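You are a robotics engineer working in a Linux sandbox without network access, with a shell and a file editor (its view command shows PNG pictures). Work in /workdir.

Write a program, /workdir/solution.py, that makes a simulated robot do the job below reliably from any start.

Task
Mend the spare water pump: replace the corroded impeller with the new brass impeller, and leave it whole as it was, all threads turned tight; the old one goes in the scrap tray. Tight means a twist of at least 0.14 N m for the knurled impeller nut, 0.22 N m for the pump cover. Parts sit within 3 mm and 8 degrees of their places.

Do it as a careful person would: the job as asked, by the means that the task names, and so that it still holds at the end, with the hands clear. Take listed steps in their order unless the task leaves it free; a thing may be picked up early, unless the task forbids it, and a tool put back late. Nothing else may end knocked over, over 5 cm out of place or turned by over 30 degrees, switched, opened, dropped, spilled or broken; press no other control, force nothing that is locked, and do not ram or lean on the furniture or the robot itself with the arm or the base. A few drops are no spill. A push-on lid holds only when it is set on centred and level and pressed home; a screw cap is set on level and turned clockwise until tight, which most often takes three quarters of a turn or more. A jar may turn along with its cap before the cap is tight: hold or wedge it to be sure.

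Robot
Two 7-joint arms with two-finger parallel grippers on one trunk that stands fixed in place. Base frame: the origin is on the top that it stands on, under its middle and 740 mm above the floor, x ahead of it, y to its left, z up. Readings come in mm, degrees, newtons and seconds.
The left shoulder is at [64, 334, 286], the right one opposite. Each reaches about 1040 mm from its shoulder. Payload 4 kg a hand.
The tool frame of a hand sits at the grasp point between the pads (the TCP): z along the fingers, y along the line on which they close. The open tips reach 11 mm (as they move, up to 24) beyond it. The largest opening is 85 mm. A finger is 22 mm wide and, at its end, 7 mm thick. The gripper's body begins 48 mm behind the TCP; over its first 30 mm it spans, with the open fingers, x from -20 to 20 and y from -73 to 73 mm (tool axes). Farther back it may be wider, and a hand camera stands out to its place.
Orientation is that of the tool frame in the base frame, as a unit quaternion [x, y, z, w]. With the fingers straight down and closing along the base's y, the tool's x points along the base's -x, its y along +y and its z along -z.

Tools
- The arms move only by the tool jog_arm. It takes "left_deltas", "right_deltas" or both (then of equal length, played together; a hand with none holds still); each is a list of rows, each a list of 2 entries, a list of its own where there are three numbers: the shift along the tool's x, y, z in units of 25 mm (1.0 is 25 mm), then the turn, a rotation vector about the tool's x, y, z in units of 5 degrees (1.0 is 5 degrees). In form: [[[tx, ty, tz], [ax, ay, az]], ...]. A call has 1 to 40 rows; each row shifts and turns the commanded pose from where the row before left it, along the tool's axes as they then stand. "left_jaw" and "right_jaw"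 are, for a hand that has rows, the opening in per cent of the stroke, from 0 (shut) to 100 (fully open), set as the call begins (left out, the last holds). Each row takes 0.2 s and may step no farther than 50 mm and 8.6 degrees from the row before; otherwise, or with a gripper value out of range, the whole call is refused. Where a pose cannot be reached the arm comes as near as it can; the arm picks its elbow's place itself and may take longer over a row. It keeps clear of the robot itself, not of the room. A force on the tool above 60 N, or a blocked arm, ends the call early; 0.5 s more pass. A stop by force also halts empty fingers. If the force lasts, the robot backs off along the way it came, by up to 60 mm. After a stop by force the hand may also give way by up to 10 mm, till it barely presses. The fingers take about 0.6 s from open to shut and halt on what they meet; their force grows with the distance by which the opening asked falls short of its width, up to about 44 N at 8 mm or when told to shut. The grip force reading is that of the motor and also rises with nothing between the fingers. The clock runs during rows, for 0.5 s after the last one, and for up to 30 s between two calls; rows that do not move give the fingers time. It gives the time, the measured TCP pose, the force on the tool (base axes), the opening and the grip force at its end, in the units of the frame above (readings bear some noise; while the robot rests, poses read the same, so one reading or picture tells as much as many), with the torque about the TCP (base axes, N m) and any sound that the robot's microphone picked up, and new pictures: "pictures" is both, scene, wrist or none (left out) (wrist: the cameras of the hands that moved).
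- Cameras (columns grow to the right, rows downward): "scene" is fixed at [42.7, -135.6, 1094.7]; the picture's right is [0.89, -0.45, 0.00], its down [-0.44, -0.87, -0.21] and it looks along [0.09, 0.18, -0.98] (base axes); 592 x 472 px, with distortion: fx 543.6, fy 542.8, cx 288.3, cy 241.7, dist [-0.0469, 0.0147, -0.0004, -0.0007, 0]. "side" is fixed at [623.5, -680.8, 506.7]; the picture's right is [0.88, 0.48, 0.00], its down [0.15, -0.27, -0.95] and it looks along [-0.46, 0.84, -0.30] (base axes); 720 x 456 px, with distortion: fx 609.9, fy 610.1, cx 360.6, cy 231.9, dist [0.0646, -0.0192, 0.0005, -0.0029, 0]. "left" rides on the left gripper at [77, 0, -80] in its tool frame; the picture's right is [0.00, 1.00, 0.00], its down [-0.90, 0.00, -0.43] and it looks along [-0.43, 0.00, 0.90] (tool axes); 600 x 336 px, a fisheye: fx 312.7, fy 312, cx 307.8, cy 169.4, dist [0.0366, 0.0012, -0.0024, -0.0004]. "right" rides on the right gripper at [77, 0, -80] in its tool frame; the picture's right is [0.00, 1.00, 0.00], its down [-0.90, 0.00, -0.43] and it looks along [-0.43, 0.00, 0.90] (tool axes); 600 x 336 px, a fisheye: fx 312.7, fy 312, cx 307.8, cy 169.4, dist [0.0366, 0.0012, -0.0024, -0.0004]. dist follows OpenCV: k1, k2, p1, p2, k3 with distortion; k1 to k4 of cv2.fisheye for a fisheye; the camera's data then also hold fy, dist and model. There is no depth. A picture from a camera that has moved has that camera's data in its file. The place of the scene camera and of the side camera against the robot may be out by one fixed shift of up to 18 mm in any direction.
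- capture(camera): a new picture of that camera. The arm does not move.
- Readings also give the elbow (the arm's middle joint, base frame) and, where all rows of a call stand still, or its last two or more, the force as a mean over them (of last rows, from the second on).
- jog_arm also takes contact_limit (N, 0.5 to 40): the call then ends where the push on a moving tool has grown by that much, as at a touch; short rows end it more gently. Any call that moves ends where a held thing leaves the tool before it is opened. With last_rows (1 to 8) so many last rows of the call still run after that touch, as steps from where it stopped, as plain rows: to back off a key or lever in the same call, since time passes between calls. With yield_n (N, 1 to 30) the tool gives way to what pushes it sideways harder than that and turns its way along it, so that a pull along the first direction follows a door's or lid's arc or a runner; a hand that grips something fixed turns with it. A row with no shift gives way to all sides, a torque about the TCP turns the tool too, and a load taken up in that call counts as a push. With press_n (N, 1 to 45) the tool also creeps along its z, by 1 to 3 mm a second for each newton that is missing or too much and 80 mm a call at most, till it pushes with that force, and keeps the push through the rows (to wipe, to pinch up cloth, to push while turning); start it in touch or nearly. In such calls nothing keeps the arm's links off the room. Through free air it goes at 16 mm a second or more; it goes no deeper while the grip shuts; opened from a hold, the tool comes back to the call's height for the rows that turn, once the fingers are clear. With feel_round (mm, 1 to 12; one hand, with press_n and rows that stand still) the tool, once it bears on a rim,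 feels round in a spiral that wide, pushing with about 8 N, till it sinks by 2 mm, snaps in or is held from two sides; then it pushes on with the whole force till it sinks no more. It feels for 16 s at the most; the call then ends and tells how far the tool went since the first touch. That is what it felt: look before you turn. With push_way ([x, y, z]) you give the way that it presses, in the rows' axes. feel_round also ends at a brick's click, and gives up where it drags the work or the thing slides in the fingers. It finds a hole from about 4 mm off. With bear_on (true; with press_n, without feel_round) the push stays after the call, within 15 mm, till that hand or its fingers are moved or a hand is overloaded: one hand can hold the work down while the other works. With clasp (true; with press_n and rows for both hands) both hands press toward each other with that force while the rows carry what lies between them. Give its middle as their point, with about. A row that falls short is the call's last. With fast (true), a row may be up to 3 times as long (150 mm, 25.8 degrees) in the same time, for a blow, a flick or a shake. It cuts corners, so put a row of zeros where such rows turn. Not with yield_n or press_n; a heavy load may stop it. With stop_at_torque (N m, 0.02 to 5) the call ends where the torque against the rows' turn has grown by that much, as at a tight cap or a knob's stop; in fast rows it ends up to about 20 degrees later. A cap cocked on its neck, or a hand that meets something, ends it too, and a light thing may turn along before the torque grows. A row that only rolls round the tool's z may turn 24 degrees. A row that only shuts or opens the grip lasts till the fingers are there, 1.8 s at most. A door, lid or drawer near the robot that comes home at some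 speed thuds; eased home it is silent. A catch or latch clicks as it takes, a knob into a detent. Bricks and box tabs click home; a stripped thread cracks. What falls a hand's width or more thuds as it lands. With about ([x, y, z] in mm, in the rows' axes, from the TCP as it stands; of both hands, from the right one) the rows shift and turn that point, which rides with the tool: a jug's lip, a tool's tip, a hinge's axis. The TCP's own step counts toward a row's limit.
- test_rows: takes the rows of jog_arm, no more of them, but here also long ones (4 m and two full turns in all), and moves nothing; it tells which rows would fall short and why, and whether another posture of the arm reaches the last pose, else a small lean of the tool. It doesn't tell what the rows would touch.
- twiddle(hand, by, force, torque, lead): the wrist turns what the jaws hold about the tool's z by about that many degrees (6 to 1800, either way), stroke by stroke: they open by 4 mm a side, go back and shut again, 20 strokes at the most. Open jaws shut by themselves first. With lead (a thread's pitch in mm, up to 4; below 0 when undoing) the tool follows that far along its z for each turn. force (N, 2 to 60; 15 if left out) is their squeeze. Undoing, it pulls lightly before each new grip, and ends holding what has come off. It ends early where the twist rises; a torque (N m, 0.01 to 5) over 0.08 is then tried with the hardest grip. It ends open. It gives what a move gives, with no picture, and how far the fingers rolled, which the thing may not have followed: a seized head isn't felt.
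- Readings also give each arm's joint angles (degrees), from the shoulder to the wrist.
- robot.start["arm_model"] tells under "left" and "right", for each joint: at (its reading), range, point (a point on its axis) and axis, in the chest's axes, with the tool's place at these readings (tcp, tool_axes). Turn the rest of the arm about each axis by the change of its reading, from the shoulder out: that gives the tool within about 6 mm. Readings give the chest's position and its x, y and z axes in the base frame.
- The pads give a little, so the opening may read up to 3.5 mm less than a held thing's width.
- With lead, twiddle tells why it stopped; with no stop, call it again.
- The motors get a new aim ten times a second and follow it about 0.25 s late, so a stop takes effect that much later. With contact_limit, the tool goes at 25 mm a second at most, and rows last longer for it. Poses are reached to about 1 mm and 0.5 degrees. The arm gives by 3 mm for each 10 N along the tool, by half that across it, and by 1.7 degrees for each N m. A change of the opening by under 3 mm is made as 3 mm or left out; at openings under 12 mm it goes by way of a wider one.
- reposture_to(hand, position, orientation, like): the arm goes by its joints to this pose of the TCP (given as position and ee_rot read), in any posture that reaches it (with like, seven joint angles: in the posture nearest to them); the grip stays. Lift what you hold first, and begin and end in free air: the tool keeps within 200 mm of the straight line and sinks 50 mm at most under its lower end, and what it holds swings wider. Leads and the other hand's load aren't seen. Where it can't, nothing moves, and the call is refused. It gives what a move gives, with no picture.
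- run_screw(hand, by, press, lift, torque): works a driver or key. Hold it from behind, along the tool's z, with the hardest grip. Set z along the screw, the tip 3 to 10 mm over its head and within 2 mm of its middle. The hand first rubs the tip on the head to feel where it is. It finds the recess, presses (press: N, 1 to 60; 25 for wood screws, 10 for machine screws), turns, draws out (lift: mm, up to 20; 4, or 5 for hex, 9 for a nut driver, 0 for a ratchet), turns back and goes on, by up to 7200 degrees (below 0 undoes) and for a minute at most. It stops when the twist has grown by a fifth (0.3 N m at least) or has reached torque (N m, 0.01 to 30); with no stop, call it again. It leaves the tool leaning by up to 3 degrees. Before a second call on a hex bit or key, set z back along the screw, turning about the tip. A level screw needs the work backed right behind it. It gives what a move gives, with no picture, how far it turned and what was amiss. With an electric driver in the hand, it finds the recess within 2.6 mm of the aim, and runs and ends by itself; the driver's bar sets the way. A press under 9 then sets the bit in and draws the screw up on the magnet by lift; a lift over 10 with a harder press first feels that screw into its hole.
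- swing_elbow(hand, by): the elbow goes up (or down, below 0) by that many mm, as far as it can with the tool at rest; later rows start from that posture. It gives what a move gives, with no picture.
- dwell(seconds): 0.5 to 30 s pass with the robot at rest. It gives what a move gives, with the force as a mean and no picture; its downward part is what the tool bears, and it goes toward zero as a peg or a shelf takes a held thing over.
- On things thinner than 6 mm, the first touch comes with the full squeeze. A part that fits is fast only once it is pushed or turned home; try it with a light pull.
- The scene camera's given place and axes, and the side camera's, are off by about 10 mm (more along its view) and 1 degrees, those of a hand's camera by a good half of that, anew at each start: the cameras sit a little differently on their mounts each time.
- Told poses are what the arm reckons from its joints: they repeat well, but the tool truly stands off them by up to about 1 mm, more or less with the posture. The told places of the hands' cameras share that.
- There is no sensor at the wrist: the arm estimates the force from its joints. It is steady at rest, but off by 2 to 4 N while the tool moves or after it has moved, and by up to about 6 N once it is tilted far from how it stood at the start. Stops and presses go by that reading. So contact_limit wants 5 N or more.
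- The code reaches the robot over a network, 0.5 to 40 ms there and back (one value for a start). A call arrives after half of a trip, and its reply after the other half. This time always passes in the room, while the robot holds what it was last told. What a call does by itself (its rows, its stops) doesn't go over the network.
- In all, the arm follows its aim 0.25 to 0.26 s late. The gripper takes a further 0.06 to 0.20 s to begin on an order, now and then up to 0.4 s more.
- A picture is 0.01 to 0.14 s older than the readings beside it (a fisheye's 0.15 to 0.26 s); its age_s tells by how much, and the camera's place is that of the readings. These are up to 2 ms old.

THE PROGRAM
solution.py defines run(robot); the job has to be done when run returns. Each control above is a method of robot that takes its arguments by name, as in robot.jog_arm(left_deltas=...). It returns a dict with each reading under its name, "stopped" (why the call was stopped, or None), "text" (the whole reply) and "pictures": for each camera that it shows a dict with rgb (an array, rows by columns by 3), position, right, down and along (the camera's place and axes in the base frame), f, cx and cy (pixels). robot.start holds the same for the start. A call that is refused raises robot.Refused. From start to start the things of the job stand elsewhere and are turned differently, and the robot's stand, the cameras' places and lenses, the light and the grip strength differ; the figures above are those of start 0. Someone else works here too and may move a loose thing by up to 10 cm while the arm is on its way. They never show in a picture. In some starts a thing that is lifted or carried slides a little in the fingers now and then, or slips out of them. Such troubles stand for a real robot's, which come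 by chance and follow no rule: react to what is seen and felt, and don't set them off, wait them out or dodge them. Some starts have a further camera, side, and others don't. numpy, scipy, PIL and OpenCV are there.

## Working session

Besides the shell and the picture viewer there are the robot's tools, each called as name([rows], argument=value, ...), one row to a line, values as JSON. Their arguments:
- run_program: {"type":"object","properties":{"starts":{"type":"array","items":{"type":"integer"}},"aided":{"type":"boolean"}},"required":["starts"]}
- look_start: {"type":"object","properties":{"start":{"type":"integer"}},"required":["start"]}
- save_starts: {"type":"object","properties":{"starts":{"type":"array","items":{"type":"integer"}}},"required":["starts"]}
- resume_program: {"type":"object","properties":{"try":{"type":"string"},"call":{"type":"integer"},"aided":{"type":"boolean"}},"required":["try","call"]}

Start 0 reads:
time_s: 0.0
left_position: [375.1, 24.2, 464.0]
left_ee_rot: [0.0, 1.0, 0.0, 0.0]
left_ft_force: [0.0, 0.0, 0.0]
left_ft_torque: [-0.01, 0.02, 0.0]
left_width: 85.1
left_finger_force: 0.0
left_joint angles: [45.5, 19.0, 2.8, 54.3, -1.0, 106.7, 136.8]
left_elbow: [159.9, 236.1, 682.9]
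right_position: [304.4, -222.4, 473.5]
right_ee_rot: [0.001, 1.0, 0.0, 0.0]
right_ft_force: [-0.5, 0.3, 0.3]
right_ft_torque: [-0.05, -0.06, -0.01]
right_width: 85.1
right_finger_force: 0.1
right_joint angles: [81.7, -10.0, 45.9, 81.8, 7.4, 105.0, 145.6]
right_elbow: [56.9, -399.1, 701.0]
chest position: [0.1, -0.0, 285.8]
chest axes: [[1.0, 0.0, 0.0], [0.0, 1.0, 0.0], [0.0, 0.0, 1.0]]
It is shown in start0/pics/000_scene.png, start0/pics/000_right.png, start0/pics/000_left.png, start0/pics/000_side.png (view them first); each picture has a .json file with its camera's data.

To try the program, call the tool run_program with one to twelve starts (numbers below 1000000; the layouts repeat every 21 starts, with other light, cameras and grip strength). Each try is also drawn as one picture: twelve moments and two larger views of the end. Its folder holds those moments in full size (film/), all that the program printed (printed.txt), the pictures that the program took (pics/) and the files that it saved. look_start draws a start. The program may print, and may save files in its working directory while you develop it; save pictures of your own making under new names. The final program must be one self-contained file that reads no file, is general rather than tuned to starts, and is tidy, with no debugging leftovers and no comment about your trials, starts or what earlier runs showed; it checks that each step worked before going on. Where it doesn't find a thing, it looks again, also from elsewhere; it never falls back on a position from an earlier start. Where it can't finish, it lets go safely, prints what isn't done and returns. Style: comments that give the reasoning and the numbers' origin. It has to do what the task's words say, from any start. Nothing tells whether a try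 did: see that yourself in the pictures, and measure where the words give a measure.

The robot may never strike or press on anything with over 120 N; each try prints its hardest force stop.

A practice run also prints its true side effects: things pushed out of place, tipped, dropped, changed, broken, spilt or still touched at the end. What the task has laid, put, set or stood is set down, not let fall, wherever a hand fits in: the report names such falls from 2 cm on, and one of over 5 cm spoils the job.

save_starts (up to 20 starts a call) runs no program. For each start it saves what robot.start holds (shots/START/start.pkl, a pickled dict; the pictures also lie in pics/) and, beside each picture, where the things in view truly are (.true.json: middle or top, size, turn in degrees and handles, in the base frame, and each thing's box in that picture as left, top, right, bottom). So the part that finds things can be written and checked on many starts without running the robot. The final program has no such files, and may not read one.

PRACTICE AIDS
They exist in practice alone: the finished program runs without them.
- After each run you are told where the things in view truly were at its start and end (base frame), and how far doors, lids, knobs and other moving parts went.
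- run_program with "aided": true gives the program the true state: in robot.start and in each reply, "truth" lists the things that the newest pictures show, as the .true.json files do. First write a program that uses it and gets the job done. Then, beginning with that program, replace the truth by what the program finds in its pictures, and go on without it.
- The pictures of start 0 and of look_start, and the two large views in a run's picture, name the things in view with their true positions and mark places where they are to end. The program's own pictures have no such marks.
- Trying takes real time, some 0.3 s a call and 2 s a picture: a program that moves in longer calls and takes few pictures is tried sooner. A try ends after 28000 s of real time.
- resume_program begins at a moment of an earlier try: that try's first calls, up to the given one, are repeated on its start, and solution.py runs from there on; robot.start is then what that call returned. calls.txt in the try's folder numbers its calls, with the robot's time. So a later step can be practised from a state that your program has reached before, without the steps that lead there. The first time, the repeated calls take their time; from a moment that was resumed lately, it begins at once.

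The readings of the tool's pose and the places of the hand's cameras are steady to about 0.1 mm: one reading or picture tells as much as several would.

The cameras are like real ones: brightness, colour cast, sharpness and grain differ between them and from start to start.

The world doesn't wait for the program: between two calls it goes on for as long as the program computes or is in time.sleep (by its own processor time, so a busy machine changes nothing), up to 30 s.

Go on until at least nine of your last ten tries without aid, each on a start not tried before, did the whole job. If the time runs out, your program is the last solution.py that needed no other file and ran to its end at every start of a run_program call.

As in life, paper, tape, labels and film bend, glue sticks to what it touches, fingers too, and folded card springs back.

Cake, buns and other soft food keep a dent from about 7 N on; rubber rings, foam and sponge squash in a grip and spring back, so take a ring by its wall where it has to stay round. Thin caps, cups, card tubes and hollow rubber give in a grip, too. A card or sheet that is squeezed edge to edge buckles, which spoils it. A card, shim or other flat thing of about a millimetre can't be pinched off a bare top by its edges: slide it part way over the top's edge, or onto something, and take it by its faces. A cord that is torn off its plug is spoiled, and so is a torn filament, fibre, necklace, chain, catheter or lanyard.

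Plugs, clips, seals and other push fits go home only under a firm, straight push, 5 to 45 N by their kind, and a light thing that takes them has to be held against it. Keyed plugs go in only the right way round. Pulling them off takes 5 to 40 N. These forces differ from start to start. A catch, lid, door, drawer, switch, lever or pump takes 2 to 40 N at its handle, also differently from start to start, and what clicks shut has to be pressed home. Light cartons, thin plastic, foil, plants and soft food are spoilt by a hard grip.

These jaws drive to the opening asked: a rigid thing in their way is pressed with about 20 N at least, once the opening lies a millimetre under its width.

```bash
cd /workdir; ls -la . start0 start0/pics; cat start0/pics/*.json; nproc; free -g; python3 -c "import cv2, scipy, numpy, sys; print(cv2.__version__, scipy.__version__, numpy.__version__, sys.version)"
```

```text
.:
total 16
drwxr-xr-x  4 agent agent 4096 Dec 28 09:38 .
drwxr-xr-x 22 root  root  4096 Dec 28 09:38 ..
drwxr-xr-x  2 agent agent 4096 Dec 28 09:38 pics
drwxr-xr-x  3 agent agent 4096 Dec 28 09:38 start0

start0:
total 12
drwxr-xr-x 3 agent agent 4096 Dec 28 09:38 .
drwxr-xr-x 4 agent agent 4096 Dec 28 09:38 ..
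drwxr-xr-x 2 agent agent 4096 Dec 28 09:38 pics

start0/pics:
total 1424
drwxr-xr-x 2 agent agent   4096 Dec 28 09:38 .
drwxr-xr-x 3 agent agent   4096 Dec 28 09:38 ..
-rw-r--r-- 1 agent agent    266 Jan  1  1970 000_left.json
-rw-r--r-- 1 agent agent 284378 Jan  1  1970 000_left.png
-rw-r--r-- 1 agent agent    271 Jan  1  1970 000_right.json
-rw-r--r-- 1 agent agent 292922 Jan  1  1970 000_right.png
-rw-r--r-- 1 agent agent    274 Jan  1  1970 000_scene.json
-rw-r--r-- 1 agent agent 404998 Jan  1  1970 000_scene.png
-rw-r--r-- 1 agent agent    274 Jan  1  1970 000_side.json
-rw-r--r-- 1 agent agent 444000 Jan  1  1970 000_side.png
{"position": [297.7, 25.3, 544.5], "right": [-0.0004, 1.0, -0.0013], "down": [0.903, 0.001, 0.4298], "along": [0.4298, -0.001, -0.903], "f": 312.7, "cx": 307.8, "cy": 169.4, "fy": 312.0, "dist": [0.0366, 0.0012, -0.0024, -0.0004], "model": "fisheye", "age_s": 0.199}{"position": [227.6, -222.6, 552.7], "right": [0.0006, 1.0, -0.001], "down": [0.9028, -0.0001, 0.4301], "along": [0.4301, -0.0012, -0.9029], "f": 312.7, "cx": 307.8, "cy": 169.4, "fy": 312.0, "dist": [0.0366, 0.0012, -0.0024, -0.0004], "model": "fisheye", "age_s": 0.244}{"position": [42.7, -135.6, 1094.7], "right": [0.8914, -0.4532, 0.0], "down": [-0.4434, -0.872, -0.2074], "along": [0.094, 0.1849, -0.9783], "f": 543.6, "cx": 288.3, "cy": 241.7, "fy": 542.8, "dist": [-0.0469, 0.0147, -0.0004, -0.0007, 0], "model": "radial", "age_s": 0.024}{"position": [623.5, -680.8, 506.7], "right": [0.8776, 0.4794, 0.0], "down": [0.1457, -0.2668, -0.9527], "along": [-0.4567, 0.8361, -0.3041], "f": 609.9, "cx": 360.6, "cy": 231.9, "fy": 610.1, "dist": [0.0646, -0.0192, 0.0005, -0.0029, 0], "model": "radial", "age_s": 0.052}2
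               total        used        free      shared  buff/cache   available
Mem:               3           0           3           0           0           3
Swap:              0           0           0
4.12.0 1.16.1 2.3.5 3.13.15 (main, Aug  5 2026, 12:25:43) [GCC 15.3.0]
```

View /workdir/start0/pics/000_scene.png

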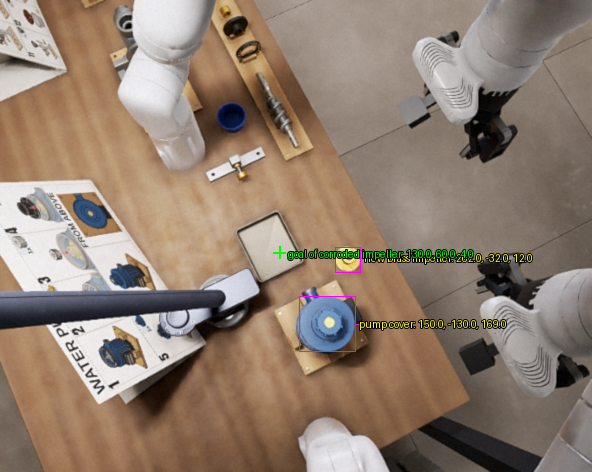

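View /workdir/start0/pics/000_right.png

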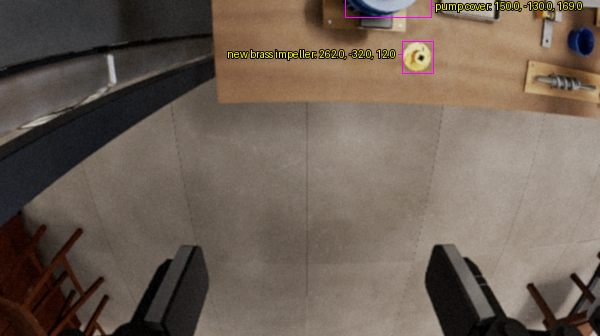

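View /workdir/start0/pics/000_left.png

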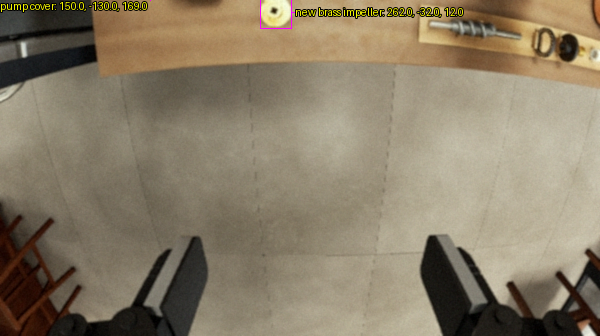

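View /workdir/start0/pics/000_side.png

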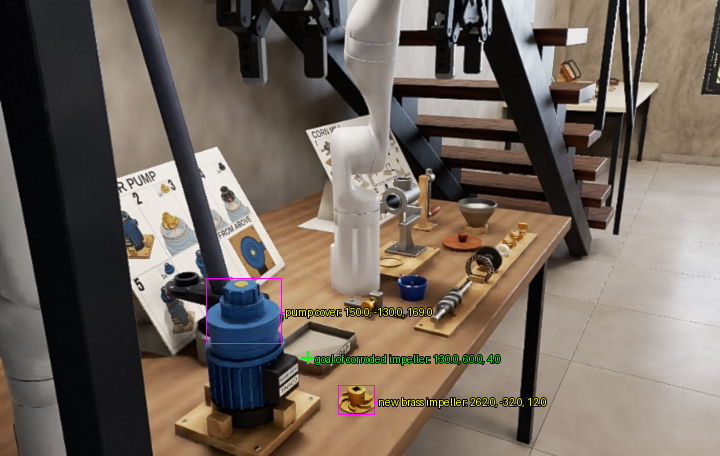

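save_starts(starts=[0,1,2,3,4,5,6,7,8,9,10,11,12,13,14,15,16,17,18,19])

```text
shots/0: start.pkl, pics/000_scene.true.json, pics/000_right.true.json, pics/000_left.true.json, pics/000_side.true.json
shots/1: start.pkl, pics/000_scene.true.json, pics/000_right.true.json, pics/000_left.true.json, pics/000_side.true.json
shots/2: start.pkl, pics/000_scene.true.json, pics/000_right.true.json, pics/000_left.true.json, pics/000_side.true.json
shots/3: start.pkl, pics/000_scene.true.json, pics/000_right.true.json, pics/000_left.true.json, pics/000_side.true.json
shots/4: start.pkl, pics/000_scene.true.json, pics/000_right.true.json, pics/000_left.true.json, pics/000_side.true.json
shots/5: start.pkl, pics/000_scene.true.json, pics/000_right.true.json, pics/000_left.true.json, pics/000_side.true.json
shots/6: start.pkl, pics/000_scene.true.json, pics/000_right.true.json, pics/000_left.true.json, pics/000_side.true.json
shots/7: start.pkl, pics/000_scene.true.json, pics/000_right.true.json, pics/000_left.true.json, pics/000_side.true.json
shots/8: start.pkl, pics/000_scene.true.json, pics/000_right.true.json, pics/000_left.true.json, pics/000_side.true.json
shots/9: start.pkl, pics/000_scene.true.json, pics/000_right.true.json, pics/000_left.true.json, pics/000_side.true.json
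shots/10: start.pkl, pics/000_scene.true.json, pics/000_right.true.json, pics/000_left.true.json, pics/000_side.true.json
shots/11: start.pkl, pics/000_scene.true.json, pics/000_right.true.json, pics/000_left.true.json, pics/000_side.true.json
shots/12: start.pkl, pics/000_scene.true.json, pics/000_right.true.json, pics/000_left.true.json, pics/000_side.true.json
shots/13: start.pkl, pics/000_scene.true.json, pics/000_right.true.json, pics/000_left.true.json, pics/000_side.true.json
shots/14: start.pkl, pics/000_scene.true.json, pics/000_right.true.json, pics/000_left.true.json, pics/000_side.true.json
shots/15: start.pkl, pics/000_scene.true.json, pics/000_right.true.json, pics/000_left.true.json, pics/000_side.true.json
shots/16: start.pkl, pics/000_scene.true.json, pics/000_right.true.json, pics/000_left.true.json, pics/000_side.true.json
shots/17: start.pkl, pics/000_scene.true.json, pics/000_right.true.json, pics/000_left.true.json, pics/000_side.true.json
shots/18: start.pkl, pics/000_scene.true.json, pics/000_right.true.json, pics/000_left.true.json, pics/000_side.true.json
shots/19: start.pkl, pics/000_scene.true.json, pics/000_right.true.json, pics/000_left.true.json, pics/000_side.true.json
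```

```bash
cd /workdir; ls -R shots | head -40; cat shots/0/pics/*true.json
```

```text
shots:
0
1
10
11
12
13
14
15
16
17
18
19
2
3
4
5
6
7
8
9

shots/0:
pics
start.pkl

shots/0/pics:
000_left.json
000_left.png
000_left.true.json
000_right.json
000_right.png
000_right.true.json
000_scene.json
000_scene.png
000_scene.true.json
000_side.json
000_side.png
000_side.true.json

{"time_s": 0.0, "things": [{"name": "new brass impeller", "centre": [262.0, -32.0, 12.0], "size": [52.0, 52.0, 24.0], "yaw": 66.0, "tilt": 0, "foot_top_z": [0.0, 24.0], "box": [260, -4, 291, 28]}, {"name": "pump cover", "centre": [150.0, -130.0, 169.0], "size": [94.0, 94.0, 58.0], "yaw": 90.0, "tilt": 0, "foot_top_z": [140.0, 198.0], "box": [136, -117, 230, -28]}, {"name": "scrap tray", "top": [130.0, 60.0, 4.0], "size": [90.0, 110.0], "yaw": 0.0}]}{"time_s": 0.0, "things": [{"name": "new brass impeller", "centre": [262.0, -32.0, 12.0], "size": [52.0, 52.0, 24.0], "yaw": 66.0, "tilt": 0, "foot_top_z": [0.0, 24.0], "box": [402, 41, 433, 73]}, {"name": "pump cover", "centre": [150.0, -130.0, 169.0], "size": [94.0, 94.0, 58.0], "yaw": 90.0, "tilt": 0, "foot_top_z": [140.0, 198.0], "box": [345, -67, 431, 17]}, {"name": "scrap tray", "top": [130.0, 60.0, 4.0], "size": [90.0, 110.0], "yaw": 0.0}]}{"time_s": 0.0, "things": [{"name": "new brass impeller", "centre": [262.0, -32.0, 12.0], "size": [52.0, 52.0, 24.0], "yaw": 66.0, "tilt": 0, "foot_top_z": [0.0, 24.0], "box": [335, 247, 360, 272]}, {"name": "pump cover", "centre": [150.0, -130.0, 169.0], "size": [94.0, 94.0, 58.0], "yaw": 90.0, "tilt": 0, "foot_top_z": [140.0, 198.0], "box": [299, 296, 355, 351]}, {"name": "scrap tray", "top": [130.0, 60.0, 4.0], "size": [90.0, 110.0], "yaw": 0.0}]}{"time_s": 0.0, "things": [{"name": "new brass impeller", "centre":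 [262.0, -32.0, 12.0], "size": [52.0, 52.0, 24.0], "yaw": 66.0, "tilt": 0, "foot_top_z": [0.0, 24.0], "box": [338, 385, 374, 414]}, {"name": "pump cover", "centre": [150.0, -130.0, 169.0], "size": [94.0, 94.0, 58.0], "yaw": 90.0, "tilt": 0, "foot_top_z": [140.0, 198.0], "box": [206, 278, 281, 343]}, {"name": "scrap tray", "top": [130.0, 60.0, 4.0], "size": [90.0, 110.0], "yaw": 0.0}]}
```

```bash
cd /workdir; cat > /tmp/l.py <<'E'
import json,pickle,glob,numpy as np
for s in range(20):
    t=json.load(open(f'shots/{s}/pics/000_scene.true.json'))
    d=pickle.load(open(f'shots/{s}/start.pkl','rb'))
    print(s,[(x['name'][:9],x.get('centre',x.get('top')),x['size'],x['yaw']) for x in t['things']])
    print('    ',d['left_position'],d['right_position'],d['chest position'] if 'chest position' in d else '', d['pictures']['scene']['position'], list(d['pictures']))
d=pickle.load(open(f'shots/0/start.pkl','rb'))
for k,v in d.items():
    if k!='pictures': print(k,repr(v))
for k,v in d['pictures']['left'].items():
    if k!='rgb': print(k,repr(v))
E
python3 /tmp/l.py
```

```text
0 [('new brass', [262.0, -32.0, 12.0], [52.0, 52.0, 24.0], 66.0), ('pump cove', [150.0, -130.0, 169.0], [94.0, 94.0, 58.0], 90.0), ('scrap tra', [130.0, 60.0, 4.0], [90.0, 110.0], 0.0)]
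     [375.1, 24.2, 464.0] [304.4, -222.4, 473.5] [0.1, -0.0, 285.8] [  42.7 -135.6 1094.7] ['scene', 'right', 'left', 'side']
1 [('new brass', [254.0, -56.0, 12.0], [52.0, 52.0, 24.0], 65.0), ('pump cove', [150.0, -130.0, 169.0], [94.0, 94.0, 58.0], 90.0), ('scrap tra', [130.0, 60.0, 4.0], [90.0, 110.0], 0.0)]
     [459.7, -11.2, 404.9] [276.4, -255.4, 448.6] [-0.0, 0.1, 285.8] [ 379.5    1.6 1037.8] ['scene', 'right', 'left', 'side']
2 [('new brass', [244.0, -289.0, 12.0], [52.0, 52.0, 24.0], -33.0), ('pump cove', [20.0, -200.0, 169.0], [94.0, 94.0, 58.0], 0.0), ('scrap tra', [210.0, -180.0, 4.0], [90.0, 110.0], -90.0), ('leaflet', [334.0, 123.0, 133.0], [420.0, 193.0, 265.0], -18.0), ('yoke', [386.0, -195.0, 19.0], [53.0, 128.0, 37.0], 0.0), ('small ena', [490.0, -230.0, 17.0], [60.0, 57.0, 35.0], 0.0), ('feed auge', [465.0, -324.0, 24.0], [188.0, 31.0, 32.0], 0.0)]
     [458.4, -35.9, 395.7] [353.1, -413.1, 432.4] [0.0, 0.1, 285.7] [  76.6 -117.1 1032.9] ['scene', 'right', 'left', 'side']
3 [('new brass', [168.0, -278.0, 12.0], [52.0, 52.0, 24.0], 5.0), ('pump cove', [20.0, -200.0, 169.0], [94.0, 94.0, 58.0], 0.0), ('scrap tra', [210.0, -180.0, 4.0], [90.0, 110.0], -90.0), ('leaflet', [370.0, 91.0, 133.0], [420.0, 193.0, 265.0], 9.0), ('yoke', [386.0, -195.0, 19.0], [53.0, 128.0, 37.0], 0.0), ('feed auge', [465.0, -324.0, 24.0], [188.0, 31.0, 32.0], 0.0), ('small ena', [490.0, -230.0, 17.0], [60.0, 57.0, 35.0], 0.0), ('scrap tra', [210.0, -180.0, 11.0], [120.0, 100.0, 22.0], 0.0), ('grinding ', [608.0, -327.0, 37.0], [7.0, 58.0, 58.0], 0.0), ('grinding ', [668.0, -327.0, 37.0], [18.0, 58.0, 58.0], 0.0)]
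     [369.9, -72.8, 353.5] [431.5, -492.9, 373.8] [-0.0, -0.1, 285.7] [ 169.1  -84.9 1094.2] ['scene', 'right', 'left', 'side']
4 [('new brass', [205.0, -289.0, 12.0], [52.0, 52.0, 24.0], -4.0), ('pump cove', [20.0, -200.0, 169.0], [94.0, 94.0, 58.0], 0.0), ('scrap tra', [210.0, -180.0, 4.0], [90.0, 110.0], -90.0), ('leaflet', [294.0, 67.0, 133.0], [420.0, 193.0, 265.0], 18.0), ('feed auge', [465.0, -324.0, 24.0], [188.0, 31.0, 32.0], 0.0), ('yoke', [386.0, -195.0, 19.0], [53.0, 128.0, 37.0], 0.0)]
     [456.4, -53.6, 426.7] [385.4, -543.6, 394.7] [-0.0, 0.1, 285.8] [ 131.5  -88.6 1078.4] ['scene', 'right', 'left', 'side']Traceback (most recent call last):
  File "/tmp/l.py", line 5, in <module>
    print(s,[(x['name'][:9],x.get('centre',x.get('top')),x['size'],x['yaw']) for x in t['things']])
                                                         ~^^^^^^^^
KeyError: 'size'
```

```bash
cd /workdir; mkdir -p v; cat > /tmp/m.py <<'E'
import cv2,numpy as np
for nm,rng in (('a',range(0,6)),('b',range(6,12)),('c',range(12,20))):
    ims=[cv2.imread(f'shots/{s}/pics/000_scene.png') for s in rng]
    for i,s in zip(ims,rng): cv2.putText(i,str(s),(5,25),0,1,(0,0,255),2)
    while len(ims)%3: ims.append(ims[0]*0)
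    cv2.imwrite(f'v/scene_{nm}.png',np.vstack([np.hstack(ims[i:i+3]) for i in range(0,len(ims),3)]))
i=cv2.imread('shots/0/pics/000_side.png')
cv2.imwrite('v/z.png',cv2.resize(i[130:456,100:420],None,fx=4,fy=4,interpolation=cv2.INTER_CUBIC))
E
python3 /tmp/m.py
```

```text
(no output)
```

View /workdir/v/scene_a.png

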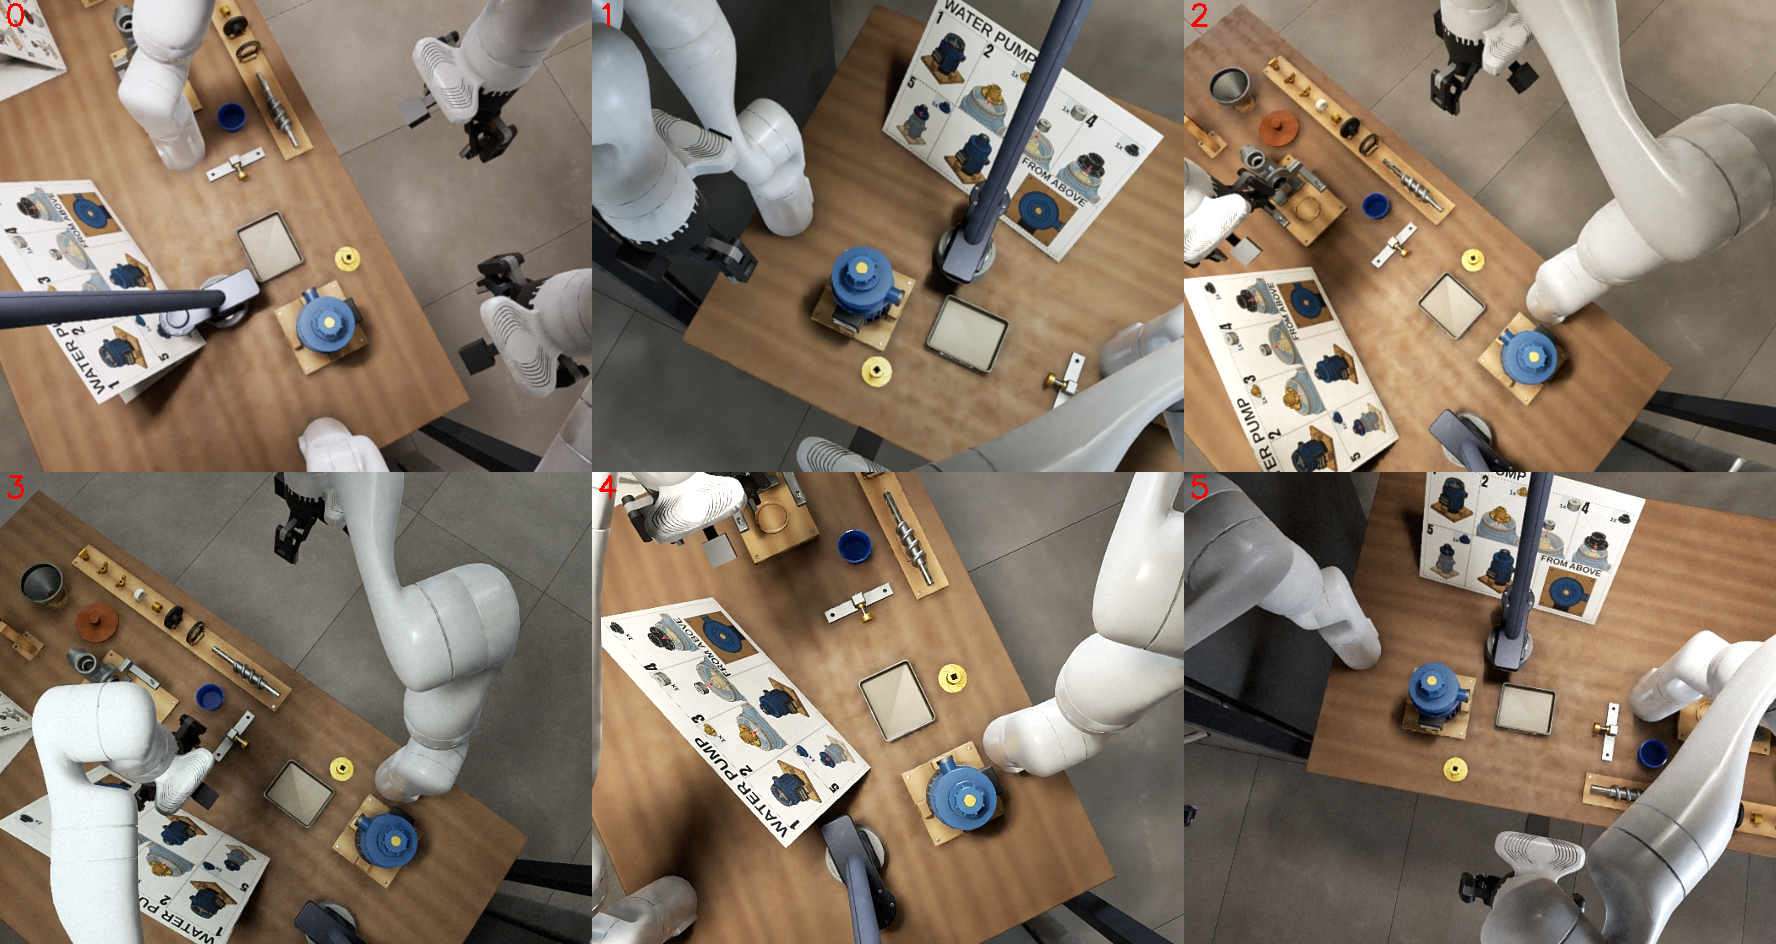

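View /workdir/v/z.png

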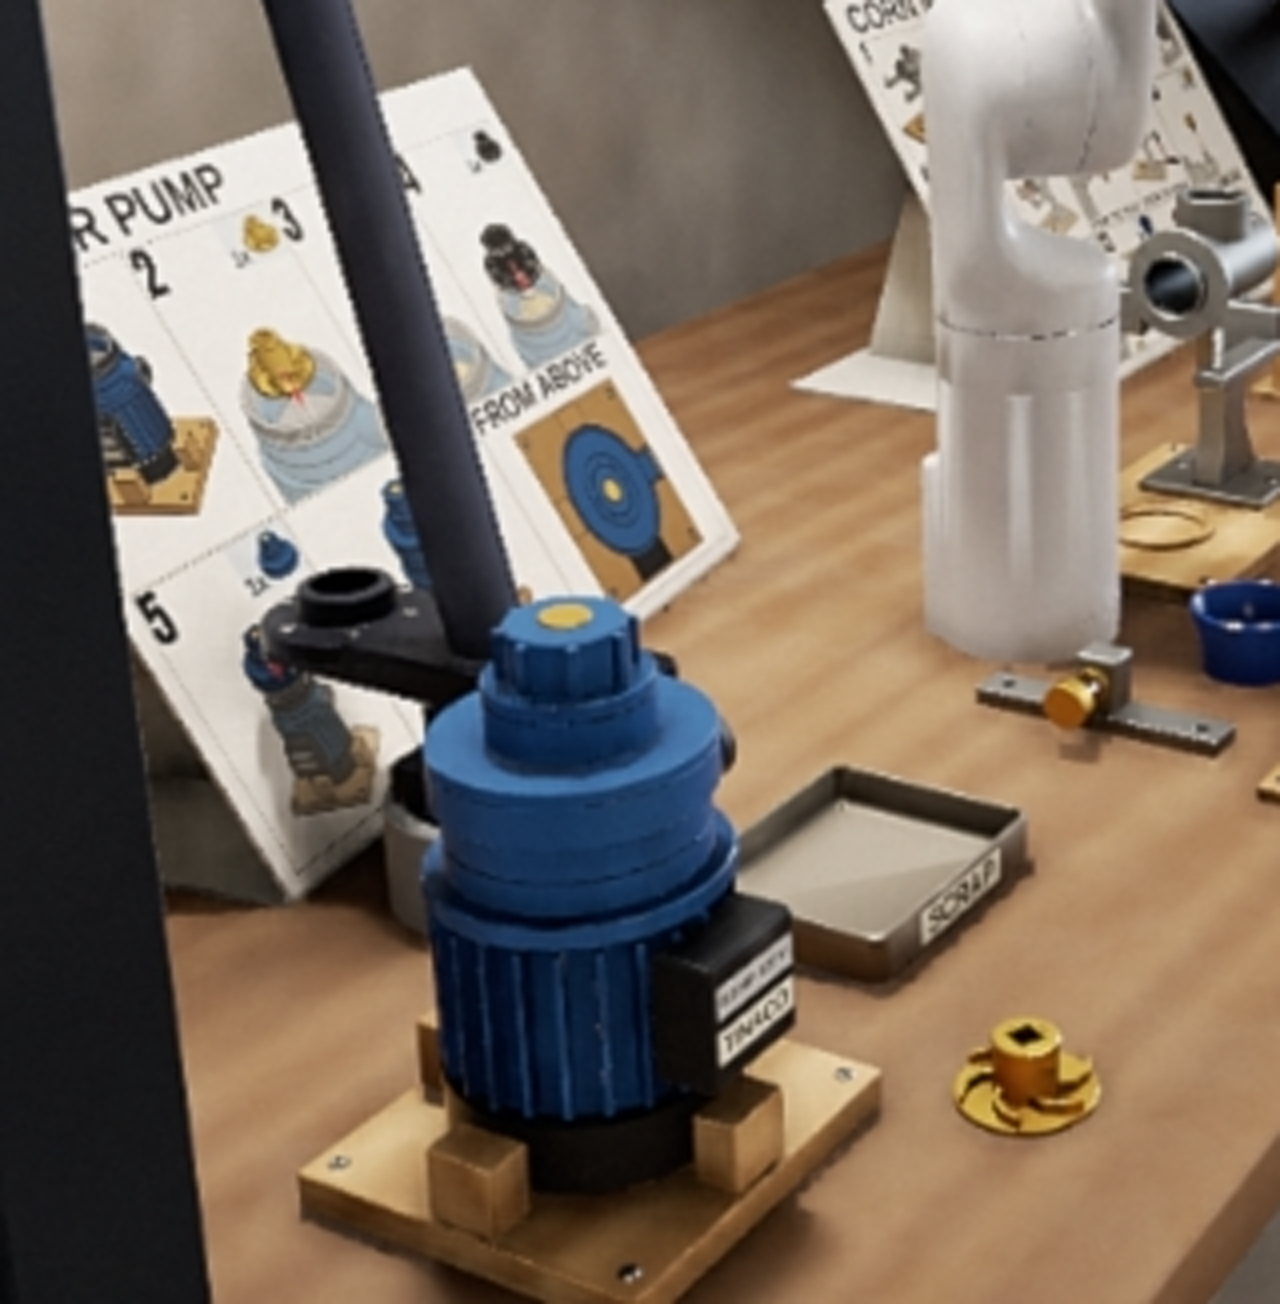

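```bash
cd /workdir; cat > /tmp/l.py <<'E'
import json,pickle,glob,numpy as np
for s in range(20):
    t=json.load(open(f'shots/{s}/pics/000_scene.true.json'))
    d=pickle.load(open(f'shots/{s}/start.pkl','rb'))
    print(s,[(x['name'][:9],x.get('centre',x.get('top')),x.get('yaw')) for x in t['things'] if x['name'][:4] in ('new ','pump','scra','leaf')])
    print('    ',d['left_position'],d['right_position'], d['pictures']['scene']['position'], d['pictures'].get('side',{}).get('position'))
d=pickle.load(open(f'shots/0/start.pkl','rb'))
for k,v in d.items():
    if k!='pictures': print(k,repr(v))
for k,v in d['pictures']['left'].items():
    if k!='rgb': print(k,repr(v))
names={}
for f in glob.glob('shots/*/pics/*.true.json'):
    for x in json.load(open(f))['things']: names.setdefault(x['name'],x)
for k,v in names.items(): print(v)
E
python3 /tmp/l.py
python3 - <<'E'
import cv2
i=cv2.imread('/workdir/shots/1/pics/000_scene.png')
cv2.imwrite('/workdir/v/z.png',cv2.resize(i[0:270,280:580],None,fx=4,fy=4,interpolation=cv2.INTER_CUBIC))
E
```

```text
0 [('new brass', [262.0, -32.0, 12.0], 66.0), ('pump cove', [150.0, -130.0, 169.0], 90.0), ('scrap tra', [130.0, 60.0, 4.0], 0.0)]
     [375.1, 24.2, 464.0] [304.4, -222.4, 473.5] [  42.7 -135.6 1094.7] [ 623.5 -680.8  506.7]
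1 [('new brass', [254.0, -56.0, 12.0], 65.0), ('pump cove', [150.0, -130.0, 169.0], 90.0), ('scrap tra', [130.0, 60.0, 4.0], 0.0)]
     [459.7, -11.2, 404.9] [276.4, -255.4, 448.6] [ 379.5    1.6 1037.8] [1179.1  499.8  413.8]
2 [('new brass', [244.0, -289.0, 12.0], -33.0), ('pump cove', [20.0, -200.0, 169.0], 0.0), ('scrap tra', [210.0, -180.0, 4.0], -90.0), ('leaflet', [334.0, 123.0, 133.0], -18.0)]
     [458.4, -35.9, 395.7] [353.1, -413.1, 432.4] [  76.6 -117.1 1032.9] [ 860.  -625.6  475.2]
3 [('new brass', [168.0, -278.0, 12.0], 5.0), ('pump cove', [20.0, -200.0, 169.0], 0.0), ('scrap tra', [210.0, -180.0, 4.0], -90.0), ('leaflet', [370.0, 91.0, 133.0], 9.0), ('scrap tra', [210.0, -180.0, 11.0], 0.0)]
     [369.9, -72.8, 353.5] [431.5, -492.9, 373.8] [ 169.1  -84.9 1094.2] [1387.1 -375.3  633.1]
4 [('new brass', [205.0, -289.0, 12.0], -4.0), ('pump cove', [20.0, -200.0, 169.0], 0.0), ('scrap tra', [210.0, -180.0, 4.0], -90.0), ('leaflet', [294.0, 67.0, 133.0], 18.0)]
     [456.4, -53.6, 426.7] [385.4, -543.6, 394.7] [ 131.5  -88.6 1078.4] [ 950.1 -628.9  446.7]
5 [('new brass', [287.0, -67.0, 12.0], 85.0), ('pump cove', [150.0, -130.0, 169.0], 90.0), ('scrap tra', [130.0, 60.0, 4.0], 0.0)]
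     [455.9, 62.9, 411.7] [443.7, -443.4, 394.2] [ 374.2  -13.4 1097.4] [712.2 528.1 437. ]
6 [('new brass', [185.0, -283.0, 12.0], -2.0), ('pump cove', [20.0, -200.0, 169.0], 0.0), ('scrap tra', [210.0, -180.0, 4.0], -90.0), ('leaflet', [322.0, 116.0, 133.0], -8.0)]
     [458.8, -28.2, 406.3] [353.4, -493.3, 450.7] [  -9.6 -115.9 1033. ] [ 913.1 -645.7  378.7]
7 [('new brass', [238.0, 94.0, 12.0], 66.0), ('pump cove', [150.0, -130.0, 169.0], 90.0), ('scrap tra', [130.0, 60.0, 4.0], 0.0)]
     [453.2, 76.0, 416.8] [382.7, -255.2, 373.4] [ 619.4 -133.  1357. ] [ 640.7 -728.7  381.9]
8 [('new brass', [249.0, -111.0, 12.0], 66.0), ('pump cove', [150.0, -130.0, 169.0], 90.0), ('scrap tra', [130.0, 60.0, 4.0], 0.0)]
     [458.5, -36.8, 430.2] [432.2, -489.8, 389.3] [ 492.9 -139.3 1094.2] [868.2 813.4 654.3]
9 [('new brass', [165.0, -346.0, 12.0], 19.0), ('pump cove', [20.0, -200.0, 169.0], 0.0), ('scrap tra', [210.0, -180.0, 4.0], -90.0), ('leaflet', [314.0, 72.0, 133.0], -9.0)]
     [456.9, -51.1, 429.0] [357.6, -514.9, 384.7] [ 103.5  -89.9 1036.2] [1201.7 -723.7  688.8]
10 [('new brass', [238.0, 23.0, 12.0], 123.0), ('pump cove', [150.0, -130.0, 169.0], 90.0), ('scrap tra', [130.0, 60.0, 4.0], 0.0)]
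     [375.3, 24.1, 476.0] [340.2, -309.9, 406.8] [  36.8  -88.2 1100.8] [ 732.6 -671.3  501.5]
11 [('new brass', [224.0, 84.0, 12.0], 94.0), ('pump cove', [150.0, -130.0, 169.0], 90.0), ('scrap tra', [130.0, 60.0, 4.0], 0.0), ('scrap tra', [130.0, 60.0, 11.0], 90.0)]
     [366.8, 84.3, 354.1] [329.6, -181.4, 457.6] [ 345.4   23.5 1035.8] [ 750.9 -601.6  369.6]
12 [('new brass', [266.0, -10.0, 12.0], 86.0), ('pump cove', [150.0, -130.0, 169.0], 90.0), ('scrap tra', [130.0, 60.0, 4.0], 0.0)]
     [459.8, 22.5, 401.2] [307.5, -216.7, 441.5] [ 339.3   53.5 1060.9] [608.2 628.6 544.3]
13 [('new brass', [232.0, 53.0, 12.0], 76.0), ('pump cove', [150.0, -130.0, 169.0], 90.0), ('scrap tra', [130.0, 60.0, 4.0], 0.0)]
     [367.8, 78.9, 424.1] [285.5, -244.5, 479.9] [ 342.5  -14.5 1081.5] [ 637.1 -708.2  458.8]
14 [('new brass', [255.0, -9.0, 12.0], 95.0), ('pump cove', [150.0, -130.0, 169.0], 90.0), ('scrap tra', [130.0, 60.0, 4.0], 0.0)]
     [451.7, 84.3, 352.8] [289.2, -240.5, 447.2] [ 269.7 -205.9 1051.1] [905.3 732.3 691.2]
15 [('new brass', [249.0, -19.0, 12.0], 101.0), ('pump cove', [150.0, -130.0, 169.0], 90.0), ('scrap tra', [130.0, 60.0, 4.0], 0.0)]
     [374.5, 37.6, 456.0] [346.5, -302.6, 405.7] [ 384.5   -3.  1100.6] [ 749.1 -682.1  390.3]
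16 [('new brass', [174.0, -321.0, 12.0], -37.0), ('pump cove', [20.0, -200.0, 169.0], 0.0), ('scrap tra', [210.0, -180.0, 4.0], -90.0), ('leaflet', [309.0, 13.0, 133.0], -7.0)]
     [375.4, -22.9, 471.3] [407.0, -438.1, 429.7] [ -25.8 -135.6 1013.9] [ 798.2 -785.6  489. ]
17 [('new brass', [288.0, -93.0, 12.0], 112.0), ('pump cove', [150.0, -130.0, 169.0], 90.0), ('scrap tra', [130.0, 60.0, 4.0], 0.0)]
     [459.8, -7.5, 431.7] [241.8, -288.0, 399.8] [ 446.3 -273.8 1036.7] [  804.9 -1030.3   574.5]
18 [('new brass', [157.0, -326.0, 12.0], -17.0), ('pump cove', [20.0, -200.0, 169.0], 0.0), ('scrap tra', [210.0, -180.0, 4.0], -90.0), ('leaflet', [332.0, 48.0, 133.0], -16.0)]
     [375.4, -26.0, 469.2] [335.1, -426.9, 454.8] [ 261.1  -82.  1022.1] [1141.8 -865.8  570.2]
19 [('new brass', [279.0, 12.0, 12.0], 82.0), ('pump cove', [150.0, -130.0, 169.0], 90.0), ('scrap tra', [130.0, 60.0, 4.0], 0.0)]
     [368.5, 76.1, 420.9] [335.0, -315.1, 409.7] [ 366.1 -238.  1052. ] [773.6 488.1 476.7]
stopped None
text 'time_s: 0.0\nleft_position: [375.1, 24.2, 464.0]\nleft_ee_rot: [0.0, 1.0, 0.0, 0.0]\nleft_ft_force: [0.0, 0.0, 0.0]\nleft_ft_torque: [-0.01, 0.02, 0.0]\nleft_width: 85.1\nleft_finger_force: 0.0\nleft_joint angles: [45.5, 19.0, 2.8, 54.3, -1.0, 106.7, 136.8]\nleft_elbow: [159.9, 236.1, 682.9]\nright_position: [304.4, -222.4, 473.5]\nright_ee_rot: [0.001, 1.0, 0.0, 0.0]\nright_ft_force: [-0.5, 0.3, 0.3]\nright_ft_torque: [-0.05, -0.06, -0.01]\nright_width: 85.1\nright_finger_force: 0.1\nright_joint angles: [81.7, -10.0, 45.9, 81.8, 7.4, 105.0, 145.6]\nright_elbow: [56.9, -399.1, 701.0]\nchest position: [0.1, -0.0, 285.8]\nchest axes: [[1.0, 0.0, 0.0], [0.0, 1.0, 0.0], [0.0, 0.0, 1.0]]'
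time_s 0.0
left_position [375.1, 24.2, 464.0]
left_ee_rot [0.0, 1.0, 0.0, 0.0]
left_ft_force [0.0, 0.0, 0.0]
left_ft_torque [-0.01, 0.02, 0.0]
left_width 85.1
left_finger_force 0.0
left_joint angles [45.5, 19.0, 2.8, 54.3, -1.0, 106.7, 136.8]
left_elbow [159.9, 236.1, 682.9]
right_position [304.4, -222.4, 473.5]
right_ee_rot [0.001, 1.0, 0.0, 0.0]
right_ft_force [-0.5, 0.3, 0.3]
right_ft_torque [-0.05, -0.06, -0.01]
right_width 85.1
right_finger_force 0.1
right_joint angles [81.7, -10.0, 45.9, 81.8, 7.4, 105.0, 145.6]
right_elbow [56.9, -399.1, 701.0]
chest position [0.1, -0.0, 285.8]
chest axes [[1.0, 0.0, 0.0], [0.0, 1.0, 0.0], [0.0, 0.0, 1.0]]
arm_model {'left': {'at': [45.54, 19.05, 2.77, 54.29, -0.97, 106.67, 136.8], 'range': [[-175.0, 175.0], [-126.0, 126.0], [-175.0, 175.0], [2.0, 145.0], [-175.0, 175.0], [-117.0, 117.0], [-175.0, 175.0]], 'point': [[60.0, 330.0, -128.3], [63.8, 333.8, 0.0], [116.5, 289.2, 198.9], [160.2, 235.5, 397.7], [301.4, 94.2, 457.4], [375.3, 24.6, 487.8], [375.1, 24.4, 320.4]], 'axis': [[0.0, 0.0, -1.0], [0.7138, 0.7004, 0.0], [0.2286, -0.233, 0.9452], [0.681, 0.7321, 0.0158], [0.6983, -0.6557, 0.2871], [0.6846, 0.7289, -0.0005], [-0.0001, -0.0006, -1.0]], 'slides': [False, False, False, False, False, False, False], 'tcp': [375.1, 24.3, 178.3], 'tool_axes': [[-1.0, 0.0001, 0.0001], [0.0001, 1.0, -0.0006], [-0.0001, -0.0006, -1.0]]}, 'right': {'at': [81.72, -9.99, 45.9, 81.85, 7.45, 105.02, 145.6], 'range': [[-175.0, 175.0], [-126.0, 126.0], [-175.0, 175.0], [2.0, 145.0], [-175.0, 175.0], [-117.0, 117.0], [-175.0, 175.0]], 'point': [[60.0, -330.0, -128.3], [65.3, -330.8, 0.0], [66.4, -367.8, 207.2], [57.4, -398.8, 415.2], [219.9, -280.2, 470.0], [304.3, -222.4, 497.5], [304.2, -222.3, 330.0]], 'axis': [[0.0, 0.0, 1.0], [-0.9896, 0.144, 0.0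], [0.025, 0.1717, -0.9848], [-0.5868, 0.8001, 0.1246], [-0.7976, -0.5447, -0.2592], [-0.5638, 0.8259, -0.0006], [-0.0003, 0.0005, 1.0]], 'slides': [False, False, False, False, False, False, False], 'tcp': [304.3, -222.4, 188.0], 'tool_axes': [[-1.0, 0.0015, -0.0003], [0.0015, 1.0, -0.0005], [0.0003, -0.0005, -1.0]]}}
position array([297.7,  25.3, 544.5])
right array([-4.0e-04,  1.0e+00, -1.3e-03])
down array([0.903 , 0.001 , 0.4298])
along array([ 0.4298, -0.001 , -0.903 ])
f 312.7
cx 307.8
cy 169.4
fy 312.0
dist array([ 0.0366,  0.0012, -0.0024, -0.0004])
model 'fisheye'
age_s 0.199
{'name': 'new brass impeller', 'centre': [168.0, -278.0, 12.0], 'size': [52.0, 52.0, 24.0], 'yaw': 5.0, 'tilt': 0, 'foot_top_z': [0.0, 24.0], 'box': [312, 301, 335, 319]}
{'name': 'pump cover', 'centre': [20.0, -200.0, 169.0], 'size': [94.0, 94.0, 58.0], 'yaw': 0.0, 'tilt': 0, 'foot_top_z': [140.0, 198.0], 'box': [330, 206, 369, 238]}
{'name': 'scrap tray', 'top': [210.0, -180.0, 4.0], 'size': [90.0, 110.0], 'yaw': -90.0}
{'name': 'leaflet', 'centre': [370.0, 91.0, 133.0], 'size': [420.0, 193.0, 265.0], 'yaw': 9.0, 'tilt': 0, 'foot_top_z': [0.0, 265.0], 'box': [430, 190, 630, 418]}
{'name': 'yoke', 'centre': [386.0, -195.0, 19.0], 'size': [53.0, 128.0, 37.0], 'yaw': 0.0, 'tilt': 0, 'foot_top_z': [0.0, 37.0], 'box': [344, 339, 409, 371]}
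{'name': 'feed auger', 'centre': [465.0, -324.0, 24.0], 'size': [188.0, 31.0, 32.0], 'yaw': 0.0, 'tilt': 3, 'foot_top_z': [7.0, 40.0], 'box': [302, 349, 322, 409]}
{'name': 'small enamel cup', 'centre': [490.0, -230.0, 17.0], 'size': [60.0, 57.0, 35.0], 'yaw': 0.0, 'tilt': 0, 'foot_top_z': [0.0, 35.0], 'box': [351, 369, 385, 403]}
{'name': 'grinding ring', 'centre': [608.0, -327.0, 37.0], 'size': [7.0, 58.0, 58.0], 'yaw': 0.0, 'tilt': 3, 'foot_top_z': [6.0, 68.0], 'box': [299, 408, 337, 440]}
{'name': 'grinding plate', 'centre': [668.0, -327.0, 37.0], 'size': [18.0, 58.0, 58.0], 'yaw': 0.0, 'tilt': 3, 'foot_top_z': [6.0, 68.0], 'box': [301, 435, 342, 465]}
{'name': 'fridge right door', 'centre': [263.0, -811.0, 537.0], 'handles': [[365.0, -970.0, 510.0]], 'moves': 'turns', 'axis': [0.0, 0.0, 1.0], 'pivot': [280.0, -612.0, 260.0], 'now': 0.0, 'shut_open': [0.0, 110.0], 'box': [121, -3, 240, 256]}
```

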